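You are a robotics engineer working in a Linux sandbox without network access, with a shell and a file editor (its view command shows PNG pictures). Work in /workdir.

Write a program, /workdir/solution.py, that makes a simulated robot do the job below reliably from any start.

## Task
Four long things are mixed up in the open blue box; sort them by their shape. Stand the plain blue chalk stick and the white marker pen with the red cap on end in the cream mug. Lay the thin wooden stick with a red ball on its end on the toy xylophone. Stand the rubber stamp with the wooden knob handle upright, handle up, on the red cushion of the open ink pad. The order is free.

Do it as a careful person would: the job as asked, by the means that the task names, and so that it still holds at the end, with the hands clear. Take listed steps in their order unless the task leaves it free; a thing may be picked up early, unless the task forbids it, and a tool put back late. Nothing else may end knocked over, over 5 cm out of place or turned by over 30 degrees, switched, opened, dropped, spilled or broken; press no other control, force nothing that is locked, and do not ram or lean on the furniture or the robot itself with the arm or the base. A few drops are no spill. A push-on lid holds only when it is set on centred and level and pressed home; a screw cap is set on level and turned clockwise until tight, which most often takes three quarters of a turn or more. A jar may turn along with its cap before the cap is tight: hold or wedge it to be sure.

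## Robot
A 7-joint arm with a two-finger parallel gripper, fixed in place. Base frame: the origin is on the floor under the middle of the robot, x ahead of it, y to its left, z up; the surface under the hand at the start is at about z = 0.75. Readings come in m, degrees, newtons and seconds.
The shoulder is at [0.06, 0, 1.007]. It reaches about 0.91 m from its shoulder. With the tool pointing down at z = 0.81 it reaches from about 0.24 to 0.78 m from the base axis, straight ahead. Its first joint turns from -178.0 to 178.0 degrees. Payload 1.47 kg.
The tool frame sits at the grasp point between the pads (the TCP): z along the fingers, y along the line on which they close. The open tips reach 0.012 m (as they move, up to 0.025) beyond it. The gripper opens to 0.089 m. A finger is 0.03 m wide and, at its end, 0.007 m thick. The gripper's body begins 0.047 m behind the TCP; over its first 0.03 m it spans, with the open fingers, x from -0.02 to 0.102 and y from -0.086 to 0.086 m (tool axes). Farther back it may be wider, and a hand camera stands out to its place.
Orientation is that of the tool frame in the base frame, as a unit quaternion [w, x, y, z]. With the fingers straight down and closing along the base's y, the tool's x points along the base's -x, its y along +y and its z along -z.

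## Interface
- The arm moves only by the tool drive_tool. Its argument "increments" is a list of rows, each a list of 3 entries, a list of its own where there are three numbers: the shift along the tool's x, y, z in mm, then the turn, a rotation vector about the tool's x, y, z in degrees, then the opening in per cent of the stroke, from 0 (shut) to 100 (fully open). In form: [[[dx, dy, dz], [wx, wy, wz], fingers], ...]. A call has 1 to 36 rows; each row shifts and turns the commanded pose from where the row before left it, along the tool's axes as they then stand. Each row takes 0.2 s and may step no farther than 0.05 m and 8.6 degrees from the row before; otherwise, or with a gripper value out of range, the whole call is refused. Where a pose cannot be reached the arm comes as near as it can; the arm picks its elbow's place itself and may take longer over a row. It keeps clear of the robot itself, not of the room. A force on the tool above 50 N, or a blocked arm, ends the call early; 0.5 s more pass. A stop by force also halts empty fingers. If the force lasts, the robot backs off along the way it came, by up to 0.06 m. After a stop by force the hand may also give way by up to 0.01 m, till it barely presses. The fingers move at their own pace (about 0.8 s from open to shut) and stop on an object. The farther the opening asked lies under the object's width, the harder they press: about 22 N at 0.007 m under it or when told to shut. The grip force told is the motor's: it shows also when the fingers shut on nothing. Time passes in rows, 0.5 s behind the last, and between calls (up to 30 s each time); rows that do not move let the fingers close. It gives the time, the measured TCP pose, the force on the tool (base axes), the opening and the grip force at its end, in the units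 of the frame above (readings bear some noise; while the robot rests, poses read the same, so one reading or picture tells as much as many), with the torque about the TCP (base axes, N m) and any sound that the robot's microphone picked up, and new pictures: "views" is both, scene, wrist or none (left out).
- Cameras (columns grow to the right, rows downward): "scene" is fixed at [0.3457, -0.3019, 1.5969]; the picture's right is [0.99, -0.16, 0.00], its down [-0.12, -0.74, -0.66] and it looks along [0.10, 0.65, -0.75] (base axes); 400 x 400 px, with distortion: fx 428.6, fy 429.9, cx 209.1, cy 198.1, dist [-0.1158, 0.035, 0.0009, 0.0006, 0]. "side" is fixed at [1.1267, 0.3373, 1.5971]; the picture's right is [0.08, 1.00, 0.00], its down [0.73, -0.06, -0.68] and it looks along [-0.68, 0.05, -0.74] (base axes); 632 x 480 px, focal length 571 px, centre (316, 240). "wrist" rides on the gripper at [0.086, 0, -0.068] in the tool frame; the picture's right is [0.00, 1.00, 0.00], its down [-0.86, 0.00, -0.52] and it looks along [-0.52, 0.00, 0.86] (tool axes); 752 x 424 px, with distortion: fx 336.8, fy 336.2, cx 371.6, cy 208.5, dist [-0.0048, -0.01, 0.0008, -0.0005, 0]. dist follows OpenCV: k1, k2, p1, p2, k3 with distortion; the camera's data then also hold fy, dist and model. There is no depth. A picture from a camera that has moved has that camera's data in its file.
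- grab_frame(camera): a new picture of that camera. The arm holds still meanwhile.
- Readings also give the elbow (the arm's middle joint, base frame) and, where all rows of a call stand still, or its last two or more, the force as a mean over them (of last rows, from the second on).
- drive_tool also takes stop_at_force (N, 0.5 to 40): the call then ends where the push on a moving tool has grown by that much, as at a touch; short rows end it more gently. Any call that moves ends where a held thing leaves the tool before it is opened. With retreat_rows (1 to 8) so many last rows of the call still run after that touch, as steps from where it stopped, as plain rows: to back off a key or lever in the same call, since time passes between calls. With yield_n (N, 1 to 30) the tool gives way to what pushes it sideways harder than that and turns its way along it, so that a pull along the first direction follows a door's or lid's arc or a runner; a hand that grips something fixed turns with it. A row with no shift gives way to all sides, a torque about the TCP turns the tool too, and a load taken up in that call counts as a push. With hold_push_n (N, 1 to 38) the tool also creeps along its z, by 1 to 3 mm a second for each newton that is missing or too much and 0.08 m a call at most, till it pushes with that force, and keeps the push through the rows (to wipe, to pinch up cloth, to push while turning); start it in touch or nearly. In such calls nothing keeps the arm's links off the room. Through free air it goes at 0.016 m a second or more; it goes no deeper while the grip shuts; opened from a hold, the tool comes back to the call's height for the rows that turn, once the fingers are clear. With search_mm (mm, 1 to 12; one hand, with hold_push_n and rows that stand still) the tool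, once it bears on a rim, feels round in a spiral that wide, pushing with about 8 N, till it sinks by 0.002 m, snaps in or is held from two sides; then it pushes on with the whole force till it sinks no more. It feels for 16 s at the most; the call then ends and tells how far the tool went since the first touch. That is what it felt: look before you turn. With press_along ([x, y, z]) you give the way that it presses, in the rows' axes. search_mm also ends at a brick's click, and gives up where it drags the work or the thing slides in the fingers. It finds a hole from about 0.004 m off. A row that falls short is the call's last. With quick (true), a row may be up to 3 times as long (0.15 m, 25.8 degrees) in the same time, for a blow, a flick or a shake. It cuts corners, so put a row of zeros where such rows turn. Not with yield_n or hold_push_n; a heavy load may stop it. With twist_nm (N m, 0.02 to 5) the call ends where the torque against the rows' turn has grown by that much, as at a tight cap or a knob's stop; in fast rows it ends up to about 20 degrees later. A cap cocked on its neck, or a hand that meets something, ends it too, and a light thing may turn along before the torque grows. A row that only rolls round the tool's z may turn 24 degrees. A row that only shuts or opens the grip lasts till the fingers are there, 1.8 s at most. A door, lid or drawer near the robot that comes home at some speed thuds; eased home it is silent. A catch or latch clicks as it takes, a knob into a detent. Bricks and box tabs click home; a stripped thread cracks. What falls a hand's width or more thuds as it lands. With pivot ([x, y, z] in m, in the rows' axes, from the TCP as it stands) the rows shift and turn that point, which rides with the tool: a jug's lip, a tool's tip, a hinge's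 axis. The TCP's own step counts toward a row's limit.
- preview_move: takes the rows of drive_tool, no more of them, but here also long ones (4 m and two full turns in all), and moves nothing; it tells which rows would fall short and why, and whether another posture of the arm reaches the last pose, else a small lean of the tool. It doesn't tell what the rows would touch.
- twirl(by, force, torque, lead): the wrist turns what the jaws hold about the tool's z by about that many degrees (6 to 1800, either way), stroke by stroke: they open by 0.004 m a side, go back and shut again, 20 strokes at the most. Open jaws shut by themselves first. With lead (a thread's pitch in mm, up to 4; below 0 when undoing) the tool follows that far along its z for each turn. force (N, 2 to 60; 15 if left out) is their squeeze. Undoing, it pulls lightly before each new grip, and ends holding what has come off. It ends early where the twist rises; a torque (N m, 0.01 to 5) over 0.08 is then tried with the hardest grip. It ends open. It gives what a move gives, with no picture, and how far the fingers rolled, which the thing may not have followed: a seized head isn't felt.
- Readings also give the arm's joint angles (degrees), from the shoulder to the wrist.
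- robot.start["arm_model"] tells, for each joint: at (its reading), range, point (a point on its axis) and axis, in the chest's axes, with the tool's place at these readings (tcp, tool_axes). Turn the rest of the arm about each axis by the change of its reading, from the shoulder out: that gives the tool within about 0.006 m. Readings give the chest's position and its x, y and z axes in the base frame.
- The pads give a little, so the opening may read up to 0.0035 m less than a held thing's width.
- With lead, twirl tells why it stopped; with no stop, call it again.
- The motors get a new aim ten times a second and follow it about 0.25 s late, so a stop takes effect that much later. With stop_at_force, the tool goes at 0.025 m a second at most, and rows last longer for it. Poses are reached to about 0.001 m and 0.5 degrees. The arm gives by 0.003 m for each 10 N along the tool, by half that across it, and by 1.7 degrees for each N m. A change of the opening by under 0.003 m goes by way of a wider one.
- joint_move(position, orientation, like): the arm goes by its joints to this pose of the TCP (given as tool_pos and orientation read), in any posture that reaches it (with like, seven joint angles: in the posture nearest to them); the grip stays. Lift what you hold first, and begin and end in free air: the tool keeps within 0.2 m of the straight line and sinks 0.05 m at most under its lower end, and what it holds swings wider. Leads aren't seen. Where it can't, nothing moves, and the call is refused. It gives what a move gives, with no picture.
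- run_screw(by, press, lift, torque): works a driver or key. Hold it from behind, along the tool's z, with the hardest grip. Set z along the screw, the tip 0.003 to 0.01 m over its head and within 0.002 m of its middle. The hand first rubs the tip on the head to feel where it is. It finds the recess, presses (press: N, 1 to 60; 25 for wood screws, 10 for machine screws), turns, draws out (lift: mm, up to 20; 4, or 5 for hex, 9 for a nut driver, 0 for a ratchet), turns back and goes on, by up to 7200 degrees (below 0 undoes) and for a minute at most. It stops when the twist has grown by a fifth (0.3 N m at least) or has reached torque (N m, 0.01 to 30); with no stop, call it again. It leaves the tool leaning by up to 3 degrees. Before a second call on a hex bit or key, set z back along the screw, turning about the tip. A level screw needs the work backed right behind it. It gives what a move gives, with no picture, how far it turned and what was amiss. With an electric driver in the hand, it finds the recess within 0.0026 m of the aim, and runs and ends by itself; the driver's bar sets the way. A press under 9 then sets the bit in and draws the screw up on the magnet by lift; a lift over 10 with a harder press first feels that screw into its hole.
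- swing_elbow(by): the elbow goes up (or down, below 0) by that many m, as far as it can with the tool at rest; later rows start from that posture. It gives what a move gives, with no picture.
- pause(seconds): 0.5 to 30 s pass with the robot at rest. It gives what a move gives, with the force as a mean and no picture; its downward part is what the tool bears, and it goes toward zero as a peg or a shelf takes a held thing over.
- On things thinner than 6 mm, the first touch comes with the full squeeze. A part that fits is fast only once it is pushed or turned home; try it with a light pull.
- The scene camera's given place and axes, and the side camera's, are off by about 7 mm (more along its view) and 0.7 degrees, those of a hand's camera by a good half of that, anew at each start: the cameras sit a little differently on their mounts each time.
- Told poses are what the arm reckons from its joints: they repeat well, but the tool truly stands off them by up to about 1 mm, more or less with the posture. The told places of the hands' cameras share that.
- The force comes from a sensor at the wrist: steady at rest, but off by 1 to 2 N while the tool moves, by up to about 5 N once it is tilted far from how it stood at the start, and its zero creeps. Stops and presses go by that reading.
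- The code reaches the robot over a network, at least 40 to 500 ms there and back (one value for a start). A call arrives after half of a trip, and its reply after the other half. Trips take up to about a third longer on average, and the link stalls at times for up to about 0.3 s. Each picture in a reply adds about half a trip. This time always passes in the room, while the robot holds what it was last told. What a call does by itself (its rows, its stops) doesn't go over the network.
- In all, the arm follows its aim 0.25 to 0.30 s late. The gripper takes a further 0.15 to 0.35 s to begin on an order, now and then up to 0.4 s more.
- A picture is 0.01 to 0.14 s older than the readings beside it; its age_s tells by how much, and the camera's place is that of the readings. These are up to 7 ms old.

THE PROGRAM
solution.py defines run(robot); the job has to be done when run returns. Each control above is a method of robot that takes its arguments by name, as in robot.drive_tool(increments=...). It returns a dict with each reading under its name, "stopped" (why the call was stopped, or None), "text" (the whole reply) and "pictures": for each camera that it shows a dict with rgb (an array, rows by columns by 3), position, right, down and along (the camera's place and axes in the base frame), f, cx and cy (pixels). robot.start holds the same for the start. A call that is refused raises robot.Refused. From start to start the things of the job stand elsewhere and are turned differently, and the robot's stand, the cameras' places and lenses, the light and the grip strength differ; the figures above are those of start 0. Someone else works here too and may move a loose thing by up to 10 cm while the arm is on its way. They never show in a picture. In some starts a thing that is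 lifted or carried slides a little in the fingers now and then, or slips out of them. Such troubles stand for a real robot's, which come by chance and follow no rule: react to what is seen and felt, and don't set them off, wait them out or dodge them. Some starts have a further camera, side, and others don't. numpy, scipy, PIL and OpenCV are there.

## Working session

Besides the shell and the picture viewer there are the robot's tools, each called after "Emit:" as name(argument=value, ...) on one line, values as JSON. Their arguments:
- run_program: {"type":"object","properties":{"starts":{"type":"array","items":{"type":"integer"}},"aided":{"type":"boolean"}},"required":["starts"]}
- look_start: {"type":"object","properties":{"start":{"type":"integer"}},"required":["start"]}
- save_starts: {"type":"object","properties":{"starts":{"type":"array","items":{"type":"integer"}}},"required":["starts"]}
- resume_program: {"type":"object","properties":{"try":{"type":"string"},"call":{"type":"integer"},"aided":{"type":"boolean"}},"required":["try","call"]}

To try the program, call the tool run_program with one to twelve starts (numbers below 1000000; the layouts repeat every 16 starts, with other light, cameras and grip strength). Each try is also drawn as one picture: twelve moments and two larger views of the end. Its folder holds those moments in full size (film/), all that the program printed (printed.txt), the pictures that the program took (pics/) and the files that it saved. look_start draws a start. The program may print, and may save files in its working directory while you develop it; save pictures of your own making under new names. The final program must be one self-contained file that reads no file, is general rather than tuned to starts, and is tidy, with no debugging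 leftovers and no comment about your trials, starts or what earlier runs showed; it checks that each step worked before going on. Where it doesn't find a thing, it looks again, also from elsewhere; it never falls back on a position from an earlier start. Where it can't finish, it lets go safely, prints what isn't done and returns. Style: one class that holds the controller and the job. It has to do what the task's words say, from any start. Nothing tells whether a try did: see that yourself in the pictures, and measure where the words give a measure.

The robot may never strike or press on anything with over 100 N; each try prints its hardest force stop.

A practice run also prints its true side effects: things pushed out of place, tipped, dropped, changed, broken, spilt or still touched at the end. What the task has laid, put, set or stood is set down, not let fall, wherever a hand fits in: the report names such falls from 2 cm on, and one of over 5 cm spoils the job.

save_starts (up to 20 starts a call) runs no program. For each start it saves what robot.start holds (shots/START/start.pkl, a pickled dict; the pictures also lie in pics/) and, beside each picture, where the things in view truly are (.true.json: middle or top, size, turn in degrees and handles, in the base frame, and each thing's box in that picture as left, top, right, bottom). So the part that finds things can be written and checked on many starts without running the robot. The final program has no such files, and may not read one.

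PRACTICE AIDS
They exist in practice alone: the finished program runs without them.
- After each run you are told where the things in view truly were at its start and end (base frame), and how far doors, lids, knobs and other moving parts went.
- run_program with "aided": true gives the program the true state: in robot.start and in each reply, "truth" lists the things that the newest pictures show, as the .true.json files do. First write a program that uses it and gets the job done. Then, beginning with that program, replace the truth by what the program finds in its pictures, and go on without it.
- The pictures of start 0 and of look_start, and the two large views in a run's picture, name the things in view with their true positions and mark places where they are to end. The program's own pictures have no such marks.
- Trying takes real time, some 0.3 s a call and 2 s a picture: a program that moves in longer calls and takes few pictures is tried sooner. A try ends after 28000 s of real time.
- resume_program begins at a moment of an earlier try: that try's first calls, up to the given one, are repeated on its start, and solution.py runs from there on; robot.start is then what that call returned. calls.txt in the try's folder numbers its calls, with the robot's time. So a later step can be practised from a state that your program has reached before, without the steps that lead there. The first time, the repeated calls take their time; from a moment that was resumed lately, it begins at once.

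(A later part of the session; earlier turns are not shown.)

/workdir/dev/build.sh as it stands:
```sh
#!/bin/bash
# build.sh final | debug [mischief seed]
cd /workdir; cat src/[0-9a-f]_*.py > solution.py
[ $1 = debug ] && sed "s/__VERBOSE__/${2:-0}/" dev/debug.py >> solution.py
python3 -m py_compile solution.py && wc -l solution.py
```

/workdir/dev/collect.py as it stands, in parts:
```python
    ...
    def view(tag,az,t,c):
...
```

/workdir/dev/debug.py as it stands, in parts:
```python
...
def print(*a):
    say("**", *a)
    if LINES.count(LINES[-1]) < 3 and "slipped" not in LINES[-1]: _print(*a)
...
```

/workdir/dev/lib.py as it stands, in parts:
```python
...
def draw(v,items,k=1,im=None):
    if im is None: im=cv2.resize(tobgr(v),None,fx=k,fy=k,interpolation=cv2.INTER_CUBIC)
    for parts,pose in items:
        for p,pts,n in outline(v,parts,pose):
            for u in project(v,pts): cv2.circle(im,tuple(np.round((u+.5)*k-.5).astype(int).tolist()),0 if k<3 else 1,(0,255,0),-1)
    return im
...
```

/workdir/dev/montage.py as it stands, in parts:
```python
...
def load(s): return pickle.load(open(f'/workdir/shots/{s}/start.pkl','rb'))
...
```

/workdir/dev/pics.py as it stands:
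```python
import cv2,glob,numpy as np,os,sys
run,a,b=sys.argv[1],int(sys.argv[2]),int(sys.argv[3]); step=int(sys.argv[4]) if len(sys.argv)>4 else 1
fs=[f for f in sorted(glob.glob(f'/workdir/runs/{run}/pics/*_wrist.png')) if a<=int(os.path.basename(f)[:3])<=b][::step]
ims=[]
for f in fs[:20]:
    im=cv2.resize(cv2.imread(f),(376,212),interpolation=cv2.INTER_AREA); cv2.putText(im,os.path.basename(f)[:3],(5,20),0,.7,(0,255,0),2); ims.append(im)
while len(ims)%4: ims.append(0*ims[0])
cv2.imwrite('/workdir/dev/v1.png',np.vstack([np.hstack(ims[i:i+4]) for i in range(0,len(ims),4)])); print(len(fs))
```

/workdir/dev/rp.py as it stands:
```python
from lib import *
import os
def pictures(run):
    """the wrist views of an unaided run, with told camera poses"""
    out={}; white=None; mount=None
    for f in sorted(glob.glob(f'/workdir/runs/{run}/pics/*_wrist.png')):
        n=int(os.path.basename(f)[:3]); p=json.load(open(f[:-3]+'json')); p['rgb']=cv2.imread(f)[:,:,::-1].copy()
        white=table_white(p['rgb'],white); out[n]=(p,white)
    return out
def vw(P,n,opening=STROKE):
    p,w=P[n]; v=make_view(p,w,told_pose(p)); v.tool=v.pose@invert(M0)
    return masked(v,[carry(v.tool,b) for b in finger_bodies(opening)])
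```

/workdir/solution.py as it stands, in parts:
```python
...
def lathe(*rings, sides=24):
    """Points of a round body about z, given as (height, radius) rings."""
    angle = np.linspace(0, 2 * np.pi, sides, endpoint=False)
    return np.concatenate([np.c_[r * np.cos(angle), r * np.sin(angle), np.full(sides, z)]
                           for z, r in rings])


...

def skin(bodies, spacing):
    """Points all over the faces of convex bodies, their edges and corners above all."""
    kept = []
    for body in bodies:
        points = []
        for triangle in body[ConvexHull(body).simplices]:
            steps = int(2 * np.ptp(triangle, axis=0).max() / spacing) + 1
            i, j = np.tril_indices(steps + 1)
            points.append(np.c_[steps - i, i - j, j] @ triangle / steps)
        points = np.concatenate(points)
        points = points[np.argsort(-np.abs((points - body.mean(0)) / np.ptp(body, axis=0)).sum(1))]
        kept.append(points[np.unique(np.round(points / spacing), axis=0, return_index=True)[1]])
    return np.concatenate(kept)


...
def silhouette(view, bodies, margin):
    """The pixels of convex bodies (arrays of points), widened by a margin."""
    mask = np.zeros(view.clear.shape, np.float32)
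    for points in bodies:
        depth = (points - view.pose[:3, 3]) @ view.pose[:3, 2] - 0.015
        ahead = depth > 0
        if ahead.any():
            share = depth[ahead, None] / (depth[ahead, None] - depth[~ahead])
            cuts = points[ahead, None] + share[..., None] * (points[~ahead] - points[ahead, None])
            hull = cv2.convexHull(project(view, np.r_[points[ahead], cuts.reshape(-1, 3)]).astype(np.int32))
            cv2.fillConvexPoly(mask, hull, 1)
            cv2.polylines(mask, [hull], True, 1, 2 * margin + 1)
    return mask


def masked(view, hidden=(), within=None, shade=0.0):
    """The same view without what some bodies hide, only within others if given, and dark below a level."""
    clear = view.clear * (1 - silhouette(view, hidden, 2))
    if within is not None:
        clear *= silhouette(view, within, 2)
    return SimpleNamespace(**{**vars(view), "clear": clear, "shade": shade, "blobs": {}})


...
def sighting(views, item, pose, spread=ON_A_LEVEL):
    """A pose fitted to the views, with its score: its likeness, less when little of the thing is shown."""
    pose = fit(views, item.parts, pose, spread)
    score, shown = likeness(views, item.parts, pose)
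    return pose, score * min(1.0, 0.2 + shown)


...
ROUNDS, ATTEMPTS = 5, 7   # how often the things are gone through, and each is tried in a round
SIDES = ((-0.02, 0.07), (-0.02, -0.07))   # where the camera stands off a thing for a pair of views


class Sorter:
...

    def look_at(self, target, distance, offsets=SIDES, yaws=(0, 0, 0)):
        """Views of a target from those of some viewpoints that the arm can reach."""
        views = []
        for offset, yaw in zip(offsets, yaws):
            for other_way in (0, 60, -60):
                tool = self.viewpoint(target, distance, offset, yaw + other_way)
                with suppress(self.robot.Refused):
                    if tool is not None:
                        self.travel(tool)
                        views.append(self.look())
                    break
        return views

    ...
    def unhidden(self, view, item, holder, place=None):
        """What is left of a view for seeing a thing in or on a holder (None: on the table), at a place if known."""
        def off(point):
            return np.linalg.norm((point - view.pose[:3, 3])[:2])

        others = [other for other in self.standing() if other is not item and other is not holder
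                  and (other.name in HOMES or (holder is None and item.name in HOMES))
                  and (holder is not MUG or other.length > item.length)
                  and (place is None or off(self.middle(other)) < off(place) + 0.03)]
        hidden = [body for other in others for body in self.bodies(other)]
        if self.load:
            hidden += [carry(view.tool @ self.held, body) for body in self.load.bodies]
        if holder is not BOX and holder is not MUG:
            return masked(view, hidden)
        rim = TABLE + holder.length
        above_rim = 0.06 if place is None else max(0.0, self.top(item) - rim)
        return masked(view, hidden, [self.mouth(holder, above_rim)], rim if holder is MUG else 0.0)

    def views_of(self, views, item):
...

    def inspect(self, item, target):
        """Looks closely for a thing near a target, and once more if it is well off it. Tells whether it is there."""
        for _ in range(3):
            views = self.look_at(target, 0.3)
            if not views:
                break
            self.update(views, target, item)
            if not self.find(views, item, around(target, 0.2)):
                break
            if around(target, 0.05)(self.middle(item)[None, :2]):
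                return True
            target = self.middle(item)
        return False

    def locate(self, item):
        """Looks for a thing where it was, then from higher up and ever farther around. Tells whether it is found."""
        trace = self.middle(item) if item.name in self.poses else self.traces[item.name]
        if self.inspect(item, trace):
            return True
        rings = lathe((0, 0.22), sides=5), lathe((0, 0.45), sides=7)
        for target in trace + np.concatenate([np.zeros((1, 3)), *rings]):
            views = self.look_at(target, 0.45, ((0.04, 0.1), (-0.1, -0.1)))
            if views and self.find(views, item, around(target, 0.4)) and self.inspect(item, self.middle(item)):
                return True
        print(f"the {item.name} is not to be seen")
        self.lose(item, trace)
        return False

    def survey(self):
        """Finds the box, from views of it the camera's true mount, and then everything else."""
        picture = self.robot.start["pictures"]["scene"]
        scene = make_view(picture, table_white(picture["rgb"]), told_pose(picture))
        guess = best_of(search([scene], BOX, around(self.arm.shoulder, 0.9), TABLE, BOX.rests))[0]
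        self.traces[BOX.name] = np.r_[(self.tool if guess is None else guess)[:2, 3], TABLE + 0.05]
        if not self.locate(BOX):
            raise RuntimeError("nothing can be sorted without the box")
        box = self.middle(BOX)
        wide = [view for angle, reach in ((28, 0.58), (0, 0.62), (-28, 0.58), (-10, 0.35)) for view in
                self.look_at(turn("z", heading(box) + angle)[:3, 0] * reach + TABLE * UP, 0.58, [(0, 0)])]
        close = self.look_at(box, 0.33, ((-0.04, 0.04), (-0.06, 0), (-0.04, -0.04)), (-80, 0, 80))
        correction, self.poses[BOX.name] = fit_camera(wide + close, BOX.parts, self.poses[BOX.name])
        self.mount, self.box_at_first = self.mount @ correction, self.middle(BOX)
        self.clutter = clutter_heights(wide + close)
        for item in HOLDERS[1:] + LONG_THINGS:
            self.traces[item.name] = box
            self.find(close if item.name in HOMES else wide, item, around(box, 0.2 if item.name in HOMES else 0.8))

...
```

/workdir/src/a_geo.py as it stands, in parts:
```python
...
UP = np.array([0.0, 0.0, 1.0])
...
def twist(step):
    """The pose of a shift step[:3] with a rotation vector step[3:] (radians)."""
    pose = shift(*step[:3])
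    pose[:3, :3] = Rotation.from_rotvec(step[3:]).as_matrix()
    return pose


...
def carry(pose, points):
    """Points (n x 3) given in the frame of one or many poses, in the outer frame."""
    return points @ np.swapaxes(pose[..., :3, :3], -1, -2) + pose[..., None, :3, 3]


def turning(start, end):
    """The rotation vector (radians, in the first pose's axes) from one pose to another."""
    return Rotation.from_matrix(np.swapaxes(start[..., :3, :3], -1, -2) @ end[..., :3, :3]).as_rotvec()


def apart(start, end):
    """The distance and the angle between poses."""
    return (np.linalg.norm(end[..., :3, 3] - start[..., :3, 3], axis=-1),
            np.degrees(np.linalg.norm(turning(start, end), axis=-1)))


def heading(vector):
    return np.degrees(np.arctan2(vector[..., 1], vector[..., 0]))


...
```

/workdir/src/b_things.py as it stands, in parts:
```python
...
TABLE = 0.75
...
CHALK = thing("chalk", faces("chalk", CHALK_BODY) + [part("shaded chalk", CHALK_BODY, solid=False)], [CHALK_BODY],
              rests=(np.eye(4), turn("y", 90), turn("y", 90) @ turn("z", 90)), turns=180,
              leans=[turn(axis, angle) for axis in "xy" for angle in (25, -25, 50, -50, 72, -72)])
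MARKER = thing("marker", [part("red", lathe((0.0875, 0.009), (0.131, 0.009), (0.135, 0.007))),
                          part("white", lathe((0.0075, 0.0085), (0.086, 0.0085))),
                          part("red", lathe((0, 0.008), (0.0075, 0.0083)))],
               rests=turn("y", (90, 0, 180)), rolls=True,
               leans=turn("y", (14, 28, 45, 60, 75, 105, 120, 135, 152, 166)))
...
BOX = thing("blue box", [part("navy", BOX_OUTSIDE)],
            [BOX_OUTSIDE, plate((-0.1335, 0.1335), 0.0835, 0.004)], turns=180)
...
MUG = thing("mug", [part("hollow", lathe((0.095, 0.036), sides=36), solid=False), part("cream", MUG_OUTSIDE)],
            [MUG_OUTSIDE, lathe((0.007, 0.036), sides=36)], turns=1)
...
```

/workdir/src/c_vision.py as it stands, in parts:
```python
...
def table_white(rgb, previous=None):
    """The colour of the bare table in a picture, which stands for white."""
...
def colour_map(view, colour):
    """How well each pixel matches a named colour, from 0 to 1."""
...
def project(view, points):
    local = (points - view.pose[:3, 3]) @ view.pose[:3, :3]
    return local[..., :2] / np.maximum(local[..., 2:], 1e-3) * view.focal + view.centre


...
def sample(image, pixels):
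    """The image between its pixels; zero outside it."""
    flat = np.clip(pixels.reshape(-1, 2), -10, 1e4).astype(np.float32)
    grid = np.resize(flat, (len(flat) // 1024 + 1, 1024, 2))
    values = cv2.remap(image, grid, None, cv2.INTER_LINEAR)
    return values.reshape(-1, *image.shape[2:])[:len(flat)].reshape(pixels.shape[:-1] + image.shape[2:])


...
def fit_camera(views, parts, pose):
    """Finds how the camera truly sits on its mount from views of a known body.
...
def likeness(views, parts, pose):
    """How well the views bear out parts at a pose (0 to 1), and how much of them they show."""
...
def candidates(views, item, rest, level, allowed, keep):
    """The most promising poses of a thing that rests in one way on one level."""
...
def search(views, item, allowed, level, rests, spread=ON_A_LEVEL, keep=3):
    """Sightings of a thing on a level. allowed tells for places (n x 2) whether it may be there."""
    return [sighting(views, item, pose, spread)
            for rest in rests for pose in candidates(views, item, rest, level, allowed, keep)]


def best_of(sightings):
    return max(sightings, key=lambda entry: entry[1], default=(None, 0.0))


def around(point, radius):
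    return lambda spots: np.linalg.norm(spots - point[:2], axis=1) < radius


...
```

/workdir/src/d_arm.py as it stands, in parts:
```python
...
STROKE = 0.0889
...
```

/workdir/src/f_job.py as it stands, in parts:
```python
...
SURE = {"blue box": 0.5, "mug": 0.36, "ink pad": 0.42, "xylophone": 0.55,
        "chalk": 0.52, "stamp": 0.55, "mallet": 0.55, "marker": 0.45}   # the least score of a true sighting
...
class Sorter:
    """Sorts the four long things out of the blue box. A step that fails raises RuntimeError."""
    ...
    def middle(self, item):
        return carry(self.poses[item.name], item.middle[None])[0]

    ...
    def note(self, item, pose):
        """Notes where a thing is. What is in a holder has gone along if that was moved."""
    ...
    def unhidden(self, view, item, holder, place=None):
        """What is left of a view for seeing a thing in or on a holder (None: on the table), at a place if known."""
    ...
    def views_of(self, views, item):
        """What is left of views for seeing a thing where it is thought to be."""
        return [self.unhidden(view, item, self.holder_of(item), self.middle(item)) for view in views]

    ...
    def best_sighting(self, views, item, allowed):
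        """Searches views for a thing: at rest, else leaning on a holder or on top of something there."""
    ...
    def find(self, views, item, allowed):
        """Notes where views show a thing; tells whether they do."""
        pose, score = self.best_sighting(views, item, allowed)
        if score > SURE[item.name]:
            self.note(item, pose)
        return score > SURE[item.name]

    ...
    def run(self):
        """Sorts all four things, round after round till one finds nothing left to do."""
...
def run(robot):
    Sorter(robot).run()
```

View /workdir/dev/v1.png

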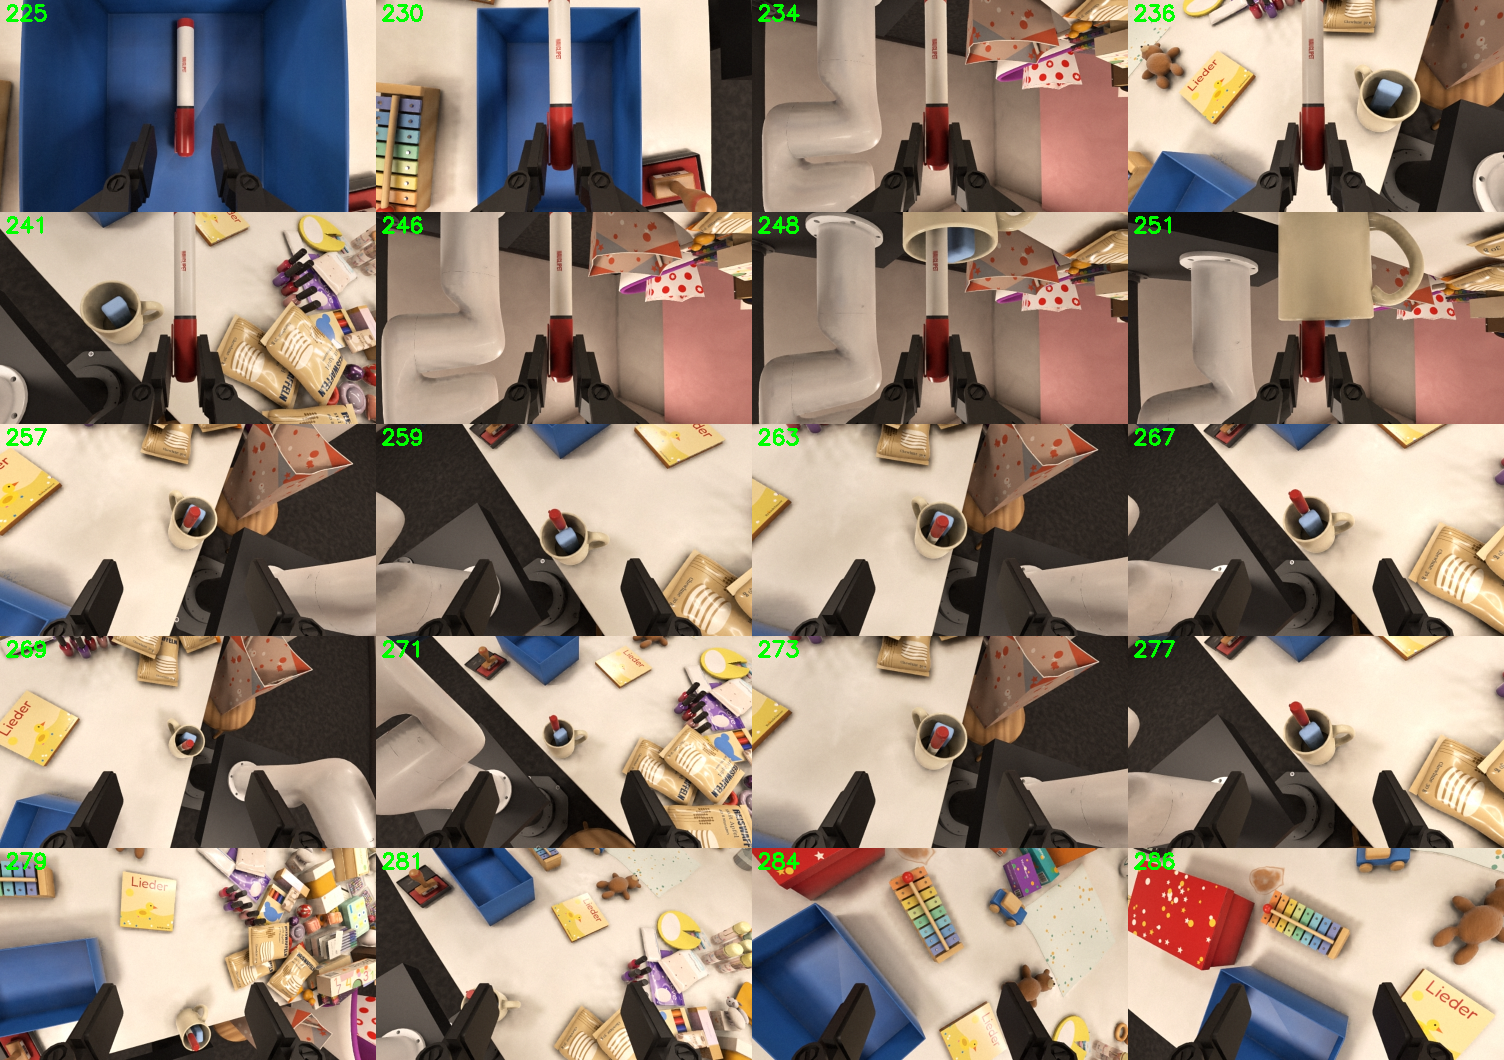

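```bash
cd /workdir/dev; cat >> rp.py <<'E'
def calibrated(run,ns=None):
    P=pictures(run); al=sorted(P)
    if ns is None: ns=al[3:10]
    V=[vw(P,n) for n in ns]
    pose=best_of(search(V[:4],BOX,around(np.zeros(3),0.9),TABLE,BOX.rests))[0]
    C,pose=fit_camera(V,BOX.parts,pose)
    def get(n,opening=STROKE):
        v=vw(P,n,opening); v.pose=v.pose@C; return v
    S=Sorter.__new__(Sorter); S.poses={BOX.name:pose}; S.traces={}; S.load=None; S.clutter=0; S.setbacks={}
    return P,get,S,C
E
cat > u2.py <<'E'
from rp import *
P,get,S,C=calibrated('032_start311'); print(C[:3,3],np.degrees(turning(np.eye(4),C)))
c=np.array([0.296,-0.047,0.8])
print(S.find([get(32),get(35)],MUG,around(c,0.2)), S.poses['mug'][:3,3])
def rep(ns,item):
    V=[get(n) for n in ns]; pose,score=S.best_sighting(V,item,around(c,0.2))
    print(ns,item.name,round(score,2),carry(pose,item.middle[None])[0],pose[:3,2], np.round(likeness([S.unhidden(v,item,MUG) for v in V],item.parts,pose),2))
    if score>SURE[item.name]: S.note(item,pose)
    return V,pose
rep((98,101),CHALK); rep((257,259),MARKER)
ims=[]
for ns in ((257,259),(263,267),(269,271),(273,277)):
    V,pose=rep(ns,CHALK)
    for v in S.views_of(V,CHALK):
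        u=project(v,(c+0.04*UP)[None])[0].astype(int); k=4
        im=draw(v,[(CHALK.parts,pose),(MARKER.parts,S.poses['marker'])],k); m=cv2.resize((colour_map(v,'chalk')*v.clear*200+v.clear*55).astype(np.uint8),None,fx=k,fy=k)
        sl=np.s_[(u[1]-45)*k:(u[1]+45)*k,(u[0]-45)*k:(u[0]+45)*k]
        ims.append(np.hstack([im[sl],cv2.cvtColor(m[sl],cv2.COLOR_GRAY2BGR)]))
        t=project(v,carry(S.poses['chalk'],np.array([[0,0,0.096],[0,0,0]])))
        print('   hsv',sample(v.hsv,t).round(2).tolist())
cv2.imwrite('v1.png',np.vstack([np.hstack(ims[i:i+2]) for i in range(0,8,2)]))
E
OMP_NUM_THREADS=1 python3 u2.py
```

```text
[ 0.0017  0.0001 -0.0047] [-0.405   0.0584  0.2313]
True [ 0.2951 -0.0481  0.75  ]
(98, 101) chalk 0.83 [ 0.2966 -0.0544  0.805 ] [0. 0. 1.] [0.83 0.99]
(257, 259) marker 0.92 [ 0.3018 -0.0319  0.8245] [-0.  0.  1.] [0.92 1.  ]
(257, 259) chalk 0.47 [ 0.2963 -0.0545  0.805 ] [ 0. -0.  1.] [0.76 0.42]
   hsv [[3.2699999809265137, 0.699999988079071, 0.8100000023841858], [43.11000061035156, 0.10000000149011612, 0.6899999976158142]]
   hsv [[215.3800048828125, 0.3400000035762787, 1.0199999809265137], [210.35000610351562, 0.25999999046325684, 0.14000000059604645]]
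(263, 267) chalk 0.48 [ 0.2963 -0.0538  0.805 ] [0. 0. 1.] [0.85 0.36]
   hsv [[3.190000057220459, 0.699999988079071, 0.800000011920929], [9.170000076293945, 0.6000000238418579, 0.5]]
   hsv [[217.00999450683594, 0.3499999940395355, 0.9800000190734863], [44.27000045776367, 0.12999999523162842, 0.8500000238418579]]
(269, 271) chalk 0.62 [ 0.297 -0.054  0.805] [ 0. -0.  1.] [0.8  0.57]
   hsv [[211.55999755859375, 0.3199999928474426, 1.0399999618530273], [54.77000045776367, 0.3199999928474426, 0.25]]
   hsv [[216.6199951171875, 0.3499999940395355, 1.0199999809265137], [40.54999923706055, 0.15000000596046448, 0.8999999761581421]]
(273, 277) chalk 0.48 [ 0.2964 -0.0537  0.805 ] [0. 0. 1.] [0.85 0.36]
   hsv [[2.759999990463257, 0.699999988079071, 0.7900000214576721], [12.319999694824219, 0.44999998807907104, 0.5099999904632568]]
   hsv [[216.6199951171875, 0.3499999940395355, 0.9800000190734863], [43.95000076293945, 0.11999999731779099, 0.6800000071525574]]
```

View /workdir/dev/v1.png

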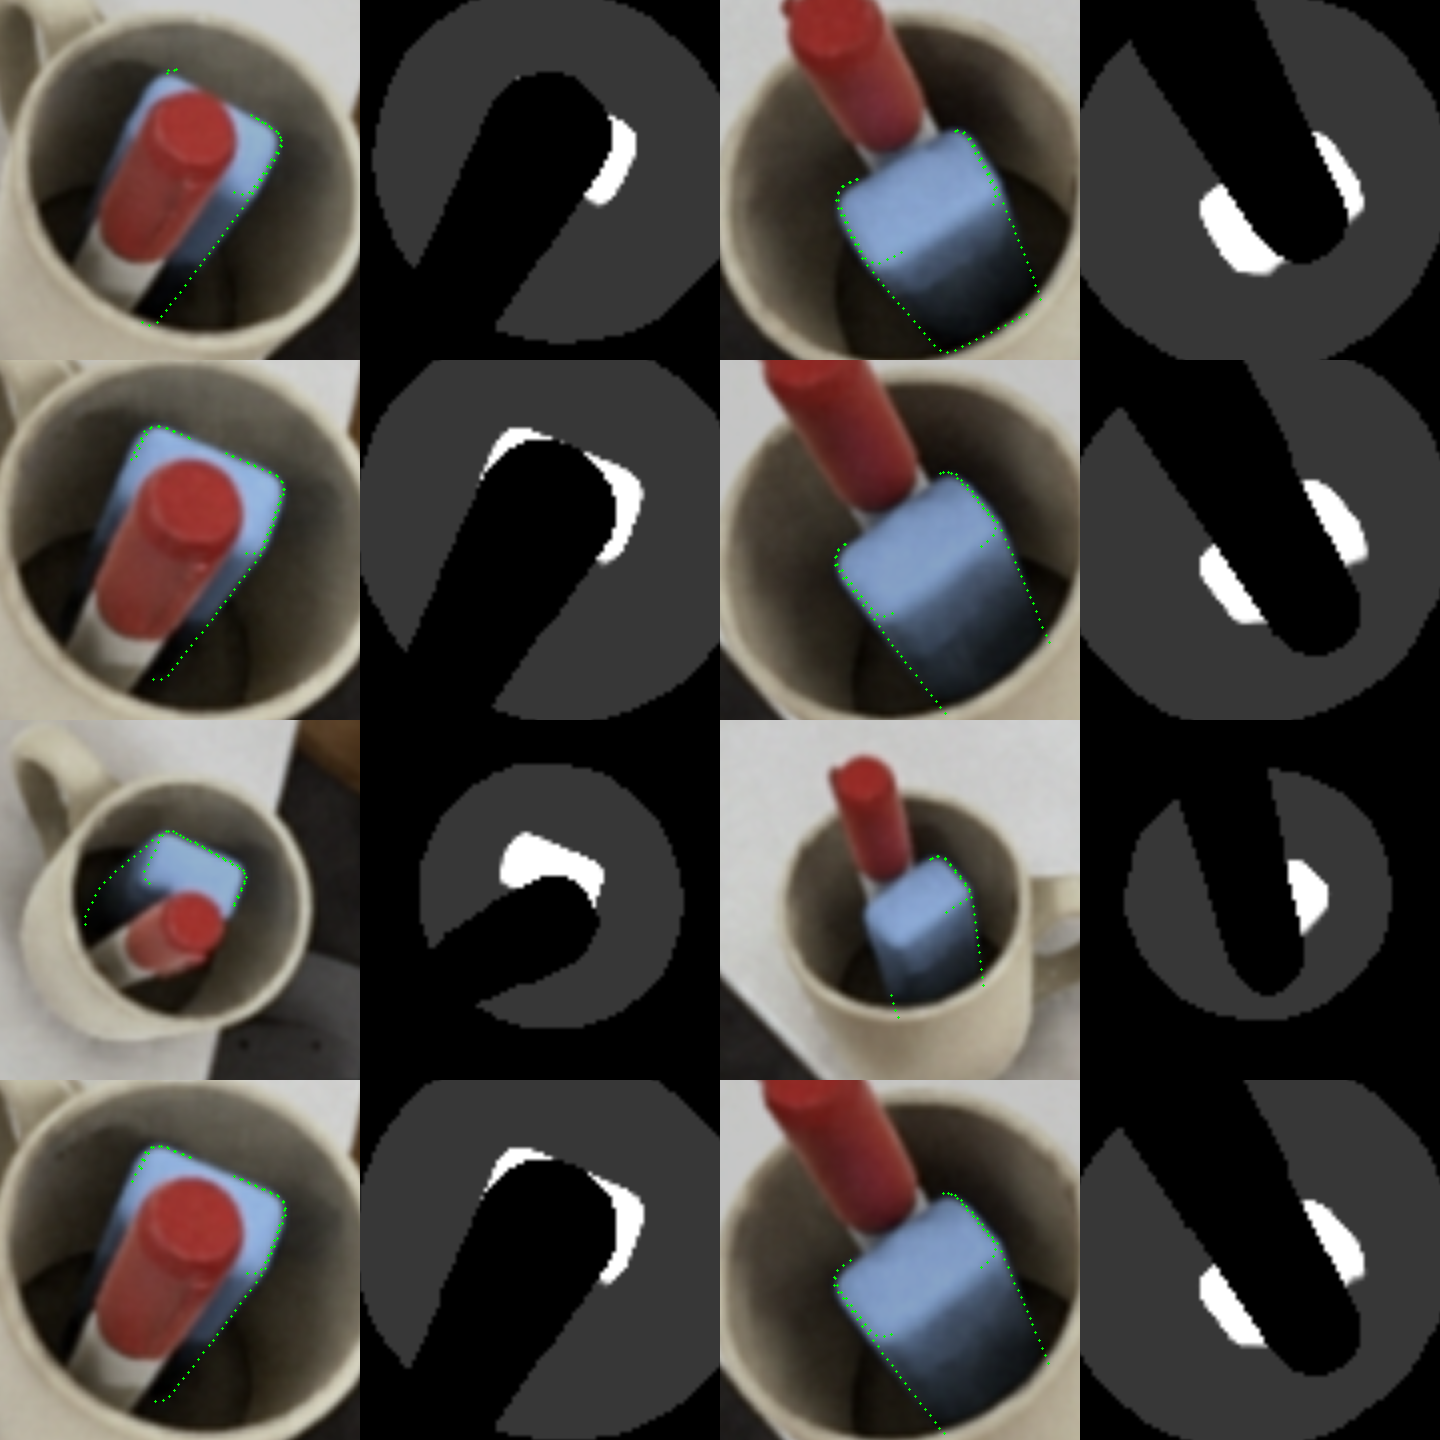

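```bash
cd /workdir; ls runs/032_start314/pics/ | grep wrist.png | cut -c1-3 | tr '\n' ' ' | cut -c1-1000; python3 dev/pics.py 032_start314 330 420 2
```

```text
000 002 005 007 010 012 015 017 020 022 025 027 030 032 035 038 041 044 046 049 051 054 056 059 061 064 066 069 071 077 080 083 085 089 092 094 096 099 101 104 106 108 111 113 115 118 120 122 125 127 130 132 134 137 139 141 143 146 148 150 152 155 157 162 165 167 169 173 175 177 179 182 184 186 188 191 193 195 198 200 203 206 209 211 216 218 220 224 229 231 234 236 239 241 247 249 253 256 260 262 265 267 271 276 278 280 282 284 287 290 292 296 300 302 305 310 313 315 317 319 321 325 328 332 335 337 341 346 348 351 353 357 359 363 367 371 375 377 379 382 387 390 394 397 399 401 404 407 409 411 413 416 418 421 423 426 432 434 436 440 442 445 448 450 452 456 459 461 463 465 467 469 472 474 477 480 483 485 487 489 492 495 497 499 502 505 507 509 511 514 516 518 520 524 530 532 534 537 539 542 546 548 550 553 556 558 560 562 564 566 568 570 574 576 579 581 584 586 588 590 593 595 
15
```

View /workdir/dev/v1.png

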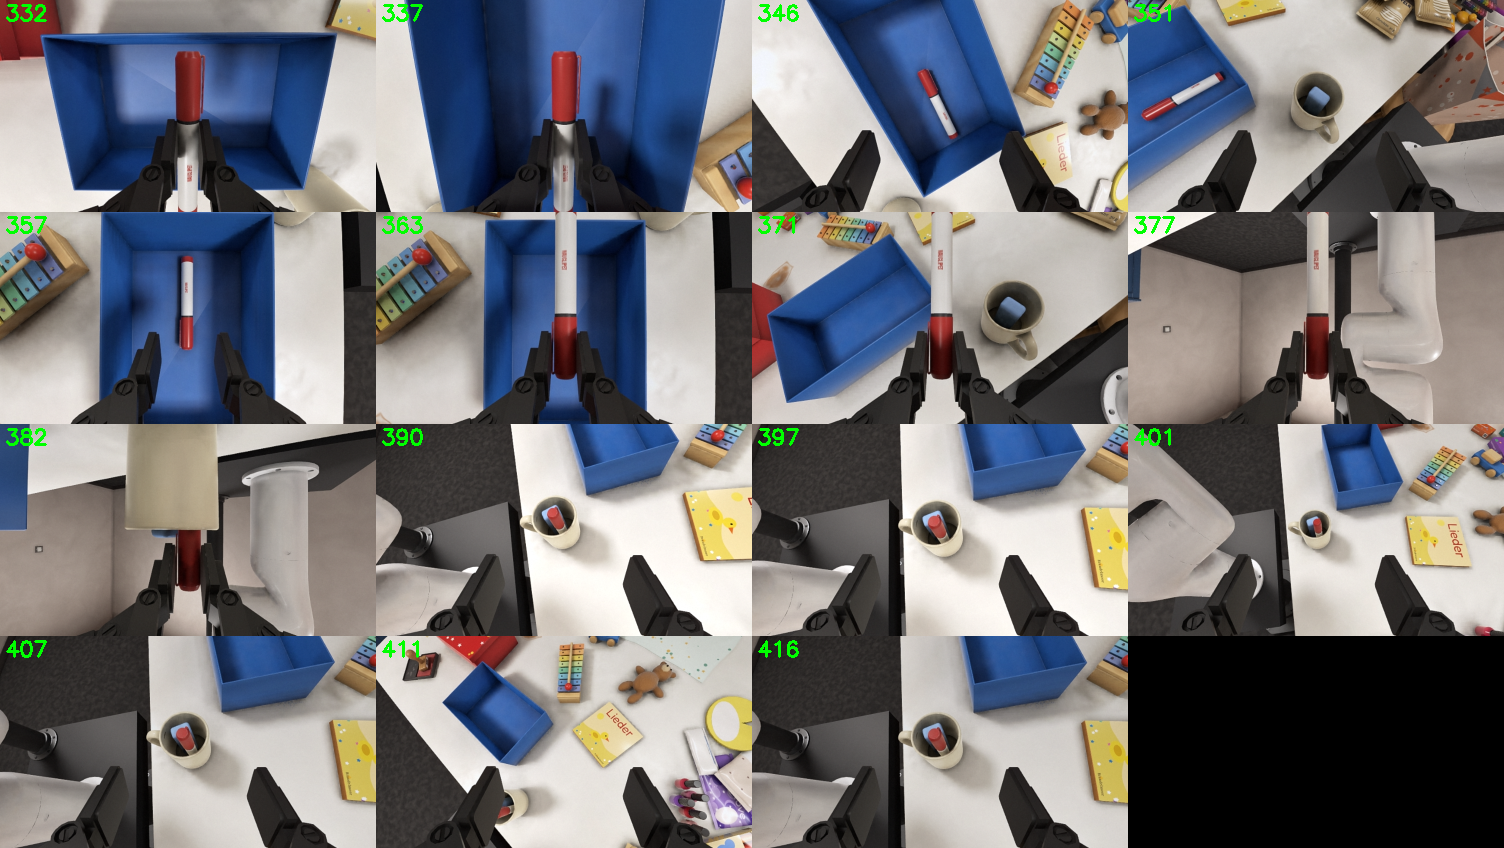

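```bash
cd /workdir; cp solution.py dev/old/solution_v3.py; cp -r src dev/old/src_v3; python3 - <<'E'
import glob
def sub(old,new):
    hits=[f for f in glob.glob('/workdir/src/*.py') if old in open(f).read()]
    assert len(hits)==1,(hits,old)
    s=open(hits[0]).read(); assert s.count(old)==1; open(hits[0],'w').write(s.replace(old,new))
sub('''def skin(bodies, spacing):''','''def cut(points, heights):
    """The corners of that part of a convex body where a height, given at each of its points, is positive."""
    kept = heights > 0
    share = heights[kept, None] / (heights[kept, None] - heights[~kept])
    crossings = points[kept, None] + share[..., None] * (points[~kept] - points[kept, None])
    return np.r_[points[kept], crossings.reshape(-1, 3)]


def skin(bodies, spacing):''')
sub('''        depth = (points - view.pose[:3, 3]) @ view.pose[:3, 2] - 0.015
        ahead = depth > 0
        if ahead.any():
            share = depth[ahead, None] / (depth[ahead, None] - depth[~ahead])
            cuts = points[ahead, None] + share[..., None] * (points[~ahead] - points[ahead, None])
            hull = cv2.convexHull(project(view, np.r_[points[ahead], cuts.reshape(-1, 3)]).astype(np.int32))
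''','''        ahead = cut(points, (points - view.pose[:3, 3]) @ view.pose[:3, 2] - 0.015)
        if len(ahead):
            hull = cv2.convexHull(project(view, ahead).astype(np.int32))
''')
sub('''        rim = TABLE + holder.length
        above_rim''','''        rim = TABLE + holder.length
        if holder is MUG:   # things are known by what stands out of it, and nothing lower can hide that
            hidden = [cut(body, body[:, 2] - rim) for body in hidden]
        above_rim''')
sub('''SIDES = ((-0.02, 0.07), (-0.02, -0.07))   # where the camera stands off a thing for a pair of views
''','''
# Where the camera stands off a thing for a pair of views, outward and to the left.
SIDES = ((-0.02, 0.07), (-0.02, -0.07))
ENDS = ((0.06, 0.02), (-0.08, -0.02))
HIGH_SIDES = ((0.04, 0.1), (-0.1, -0.1))
# Where a thing is sought, counted from where it should be: there, then ever farther around.
SWEEP = np.r_[np.zeros((1, 3)), lathe((0, 0.22), sides=5), lathe((0, 0.45), sides=7)]
''')
sub('''    def look_at(self, target, distance, offsets=SIDES, yaws=(0, 0, 0)):''','''    def look_at(self, target, distance, offsets, yaws=(0, 0, 0)):''')
sub('''    def inspect(self, item, target):''','''    def inspect(self, item, target, offsets):''')
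sub('''            views = self.look_at(target, 0.3)
''','''            views = self.look_at(target, 0.3, offsets)
''')
sub('''        if self.inspect(item, trace):
            return True
        rings = lathe((0, 0.22), sides=5), lathe((0, 0.45), sides=7)
        for target in trace + np.concatenate([np.zeros((1, 3)), *rings]):
            views = self.look_at(target, 0.45, ((0.04, 0.1), (-0.1, -0.1)))
            if views and self.find(views, item, around(target, 0.4)) and self.inspect(item, self.middle(item)):
                return True
''','''        if self.inspect(item, trace, SIDES):
            return True
        for target in trace + SWEEP:
            views = self.look_at(target, 0.45, HIGH_SIDES)
            if views and self.find(views, item, around(target, 0.4)) and any(
                    self.inspect(item, self.middle(item), offsets) for offsets in (SIDES, ENDS)):
                return True
''')
sub('''    def survey(self):
        """Finds the box, from views of it the camera's true mount, and then everything else."""
        picture''','''    def find_box(self):
        """The pose of the box. Each sighting is rated with the mount of the camera that suits it best."""
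        picture''')
sub('''        self.traces[BOX.name] = np.r_[(self.tool if guess is None else guess)[:2, 3], TABLE + 0.05]
        if not self.locate(BOX):
            raise RuntimeError("nothing can be sorted without the box")
        box = self.middle(BOX)
''','''        for target in np.r_[(self.tool if guess is None else guess)[:2, 3], TABLE + 0.05] + SWEEP:
            views, found = self.look_at(target, 0.45, HIGH_SIDES), []
            for pose, _ in search(views, BOX, around(target, 0.4), TABLE, BOX.rests) if views else ():
                copies = [masked(view) for view in views]
                found.append(sighting(copies, BOX, fit_camera(copies, BOX.parts, pose)[1]))
            pose, score = best_of(found)
            if score > SURE[BOX.name]:
                return pose
        raise RuntimeError("the blue box is not to be seen")

    def survey(self):
        """Finds the box, from views of it the camera's true mount, and then everything else."""
        self.poses[BOX.name] = self.find_box()
        box = self.middle(BOX)
''')
sub('''        self.mount, self.box_at_first = self.mount @ correction, self.middle(BOX)
''','''        if min((likeness([view], BOX.parts, self.poses[BOX.name])[0] for view in close), default=0) < SURE[BOX.name]:
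            raise RuntimeError("the views of the blue box do not agree")
        self.mount, self.box_at_first = self.mount @ correction, self.middle(BOX)
''')
E
dev/build.sh final; awk 'length>120' solution.py; cd dev; OMP_NUM_THREADS=1 python3 u2.py | grep -v hsv; grep -n "def inspect\|def locate\|def survey\|def look_at" *.py
```

```text
1555 solution.py
[ 0.0017  0.0001 -0.0047] [-0.405   0.0584  0.2313]
True [ 0.2951 -0.0481  0.75  ]
(98, 101) chalk 0.83 [ 0.2966 -0.0544  0.805 ] [0. 0. 1.] [0.83 0.99]
(257, 259) marker 0.92 [ 0.3018 -0.0319  0.8245] [-0.  0.  1.] [0.92 1.  ]
(257, 259) chalk 0.72 [ 0.2962 -0.0551  0.805 ] [-0. -0.  1.] [0.72 0.82]
(263, 267) chalk 0.75 [ 0.2963 -0.0542  0.805 ] [ 0. -0.  1.] [0.78 0.77]
(269, 271) chalk 0.8 [ 0.2967 -0.0542  0.805 ] [ 0. -0.  1.] [0.8  0.88]
(273, 277) chalk 0.75 [ 0.2962 -0.0543  0.805 ] [ 0. -0.  1.] [0.78 0.77]
```

```bash
cd /workdir/dev; ls ../runs | cut -c1-3 | uniq -c | tail -12 | tr '\n' ' '; nproc; cat > u3.py <<'E'
from rp import *
from multiprocessing import Pool
def pics(run):
    out={}; white=None
    for f in sorted(glob.glob(f'/workdir/runs/{run}/pics/*_wrist.png'))[:24]:
        n=int(os.path.basename(f)[:3]); p=json.load(open(f[:-3]+'json')); p['rgb']=cv2.imread(f)[:,:,::-1].copy()
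        white=table_white(p['rgb'],white); out[n]=(p,white)
    return out
def find_box(views):
    found=[]
    for pose,_ in search(views,BOX,around(np.zeros(3),0.9),TABLE,BOX.rests):
        copies=[masked(v) for v in views]
        found.append(sighting(copies,BOX,fit_camera(copies,BOX.parts,pose)[1]))
    return sorted(found,key=lambda e:-e[1])
def job(run):
    P=pics(run); al=sorted(P); rng=np.random.default_rng(len(run)+int(run[9:]))
    hard=int(run[9:]) in (307,314,317)
    first=al[3:5] if hard else al[1:3]
    rest=al[1:9] if hard else al[3:10]
    out=[]; ref=None
    for k in range(4):
        E=np.eye(4) if k==0 else twist(np.r_[rng.normal(size=3)*[.003,.003,.005],np.radians(rng.normal(size=3)*.4)])
        def get(n):
            v=vw(P,n); v.pose=v.pose@E; return v
        f=find_box([get(n) for n in first]); V=[get(n) for n in rest]
        C,pose=fit_camera(V,BOX.parts,f[0][0]); C=E@C
        if ref is None: ref=C
        per=[likeness([v],BOX.parts,pose)[0] for v in (V[:2] if hard else V[-3:])]
        out.append(f"{f[0][1]:.2f} min {min(per):.2f} d {1e3*apart(ref,C)[0]:.1f}mm")
        if k==0: out.append(f"C={(1e3*C[:3,3]).round(0)}")
    return run+' '+' | '.join(out)
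runs=[os.path.basename(d) for pat in sys.argv[1:] for d in sorted(glob.glob('/workdir/runs/'+pat))]
with Pool(4) as p:
    for line in p.imap(job,runs): print(line)
E
OMP_NUM_THREADS=1 python3 u3.py '032_*' '*_start10[0-9]' 2>&1 | cut -c1-170
```

```text
      8 020       8 021       1 022       1 023       3 024      12 025       1 026      12 027       1 029       1 030       4 031      12 032 2
032_start305 0.93 min 0.94 d 0.0mm | C=[-3. -5. -0.] | 0.38 min 0.42 d 1.6mm | 0.92 min 0.93 d 0.2mm | 0.93 min 0.94 d 0.2mm
032_start307 0.93 min 0.87 d 0.0mm | C=[ 0.  2. -4.] | 0.93 min 0.87 d 0.2mm | 0.93 min 0.87 d 0.2mm | 0.94 min 0.87 d 0.1mm
032_start308 0.91 min 0.90 d 0.0mm | C=[-0. -0.  5.] | 0.91 min 0.90 d 0.2mm | 0.91 min 0.90 d 0.1mm | 0.91 min 0.90 d 0.1mm
032_start310 0.93 min 0.66 d 0.0mm | C=[-2. -3.  6.] | 0.93 min 0.66 d 0.1mm | 0.93 min 0.66 d 0.2mm | 0.93 min 0.66 d 0.2mm
032_start311 0.90 min 0.90 d 0.0mm | C=[ 2.  0. -5.] | 0.90 min 0.90 d 0.4mm | 0.90 min 0.90 d 0.2mm | 0.90 min 0.90 d 0.3mm
032_start312 0.94 min 0.90 d 0.0mm | C=[ 3. -2.  4.] | 0.94 min 0.90 d 0.1mm | 0.93 min 0.90 d 0.4mm | 0.94 min 0.90 d 0.2mm
032_start313 0.92 min 0.91 d 0.0mm | C=[-3.  0.  5.] | 0.92 min 0.91 d 0.1mm | 0.92 min 0.91 d 0.2mm | 0.92 min 0.91 d 0.2mm
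032_start314 0.91 min 0.90 d 0.0mm | C=[-1.  4. -8.] | 0.91 min 0.90 d 0.2mm | 0.90 min 0.89 d 0.1mm | 0.91 min 0.90 d 0.2mm
032_start315 0.75 min 0.71 d 0.0mm | C=[-2. -2. -1.] | 0.75 min 0.71 d 0.1mm | 0.74 min 0.71 d 0.2mm | 0.75 min 0.71 d 0.1mm
032_start317 0.91 min 0.90 d 0.0mm | C=[ -5.   1. -10.] | 0.91 min 0.90 d 0.5mm | 0.91 min 0.90 d 0.2mm | 0.91 min 0.90 d 0.3mm
032_start318 0.90 min 0.93 d 0.0mm | C=[ 1. -3. -5.] | 0.90 min 0.93 d 0.1mm | 0.90 min 0.93 d 0.1mm | 0.90 min 0.93 d 0.1mm
032_start319 0.91 min 0.90 d 0.0mm | C=[0. 1. 2.] | 0.91 min 0.90 d 0.3mm | 0.91 min 0.90 d 0.2mm | 0.91 min 0.90 d 0.1mm
025_start100 0.50 min 0.45 d 0.0mm | C=[ 5. -1. -2.] | 0.89 min 0.94 d 1.0mm | 0.89 min 0.94 d 0.7mm | 0.89 min 0.94 d 1.1mm
025_start101 0.91 min 0.89 d 0.0mm | C=[-1.  3.  5.] | 0.91 min 0.89 d 0.5mm | 0.91 min 0.89 d 0.4mm | 0.91 min 0.89 d 0.3mm
025_start102 0.94 min 0.91 d 0.0mm | C=[ 3. -1. -3.] | 0.94 min 0.91 d 0.2mm | 0.94 min 0.91 d 0.1mm | 0.94 min 0.91 d 0.2mm
025_start103 0.92 min 0.91 d 0.0mm | C=[-2. -3.  3.] | 0.92 min 0.91 d 0.1mm | 0.92 min 0.91 d 0.2mm | 0.92 min 0.91 d 0.1mm
025_start104 0.93 min 0.91 d 0.0mm | C=[0. 1. 7.] | 0.93 min 0.91 d 0.4mm | 0.93 min 0.91 d 0.1mm | 0.93 min 0.91 d 0.2mm
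025_start105 0.91 min 0.91 d 0.0mm | C=[ 1. -1.  1.] | 0.91 min 0.91 d 0.3mm | 0.91 min 0.91 d 0.1mm | 0.91 min 0.91 d 0.2mm
025_start106 0.90 min 0.93 d 0.0mm | C=[ 2.  2. -8.] | 0.90 min 0.92 d 0.3mm | 0.22 min 0.39 d 0.4mm | 0.90 min 0.93 d 0.2mm
025_start107 0.92 min 0.89 d 0.0mm | C=[-1.  4. -2.] | 0.92 min 0.89 d 0.1mm | 0.92 min 0.89 d 0.2mm | 0.92 min 0.89 d 0.2mm
025_start108 0.92 min 0.90 d 0.0mm | C=[-1. -0. -2.] | 0.92 min 0.90 d 0.1mm | 0.57 min 0.45 d 0.7mm | 0.92 min 0.90 d 0.1mm
025_start109 0.56 min 0.40 d 0.0mm | C=[-2.  2. -4.] | 0.90 min 0.74 d 1.7mm | 0.48 min 0.32 d 1.5mm | 0.57 min 0.28 d 1.0mm
026_start108 0.92 min 0.90 d 0.0mm | C=[-1. -0. -2.] | 0.91 min 0.90 d 0.1mm | 0.57 min 0.45 d 0.8mm | 0.92 min 0.90 d 0.1mm
```

```bash
cd /workdir/dev; cat > u4.py <<'E'
from rp import *
exec(open('u3.py').read().split('def job')[0])
ims=[]
for run in ('025_start100','025_start109'):
    P=pics(run); al=sorted(P); V=[vw(P,n) for n in al[1:3]]
    cs=candidates(V,BOX,BOX.rests[0],TABLE,around(np.zeros(3),0.9),3)
    for c in cs:
        p,s=sighting(V,BOX,c); cp=[masked(v) for v in V]; C,q=fit_camera(cp,BOX.parts,p); q,s2=sighting(cp,BOX,q)
        print(run,c[:2,3],heading(c[:3,0]).round(1),'->',p[:2,3],heading(p[:3,0]).round(1),round(s,2),'->',q[:2,3],heading(q[:3,0]).round(1),round(s2,2),C[:3,3])
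    p=find_box(V)[0][0]; ims+=[draw(v,[(BOX.parts,p)]) for v in V]
cv2.imwrite('v1.png',np.vstack([np.hstack(ims[:2]),np.hstack(ims[2:4])]))
E
OMP_NUM_THREADS=1 python3 u4.py
```

```text
025_start100 [0.4552 0.2841] 101.1 -> [0.454 0.298] 90.5 0.26 -> [0.4685 0.3004] 90.3 0.39 [ 0.0007 -0.0002 -0.0046]
025_start100 [0.5331 0.3946] 69.2 -> [0.5007 0.3843] 89.2 0.34 -> [0.498  0.3666] 90.2 0.5 [ 0.0007  0.0015 -0.0041]
025_start100 [0.4671 0.4314] 108.2 -> [0.5    0.4606] 90.5 0.32 -> [0.4955 0.458 ] 90.2 0.41 [-0.0008  0.0036 -0.0042]
025_start109 [0.4047 0.2254] 99.4 -> [0.4032 0.2489] 90.5 0.19 -> [0.3975 0.2494] 90.1 0.36 [-0.0019  0.0034 -0.0054]
025_start109 [0.4925 0.281 ] 67.1 -> [0.4874 0.2721] 66.6 0.16 -> [0.4776 0.266 ] 74.3 0.2 [ 0.0005 -0.001  -0.0006]
025_start109 [0.4309 0.2067] 78.3 -> [0.4516 0.2033] 89.9 0.33 -> [0.4476 0.2064] 90.0 0.56 [-0.0023  0.0035 -0.0054]
```

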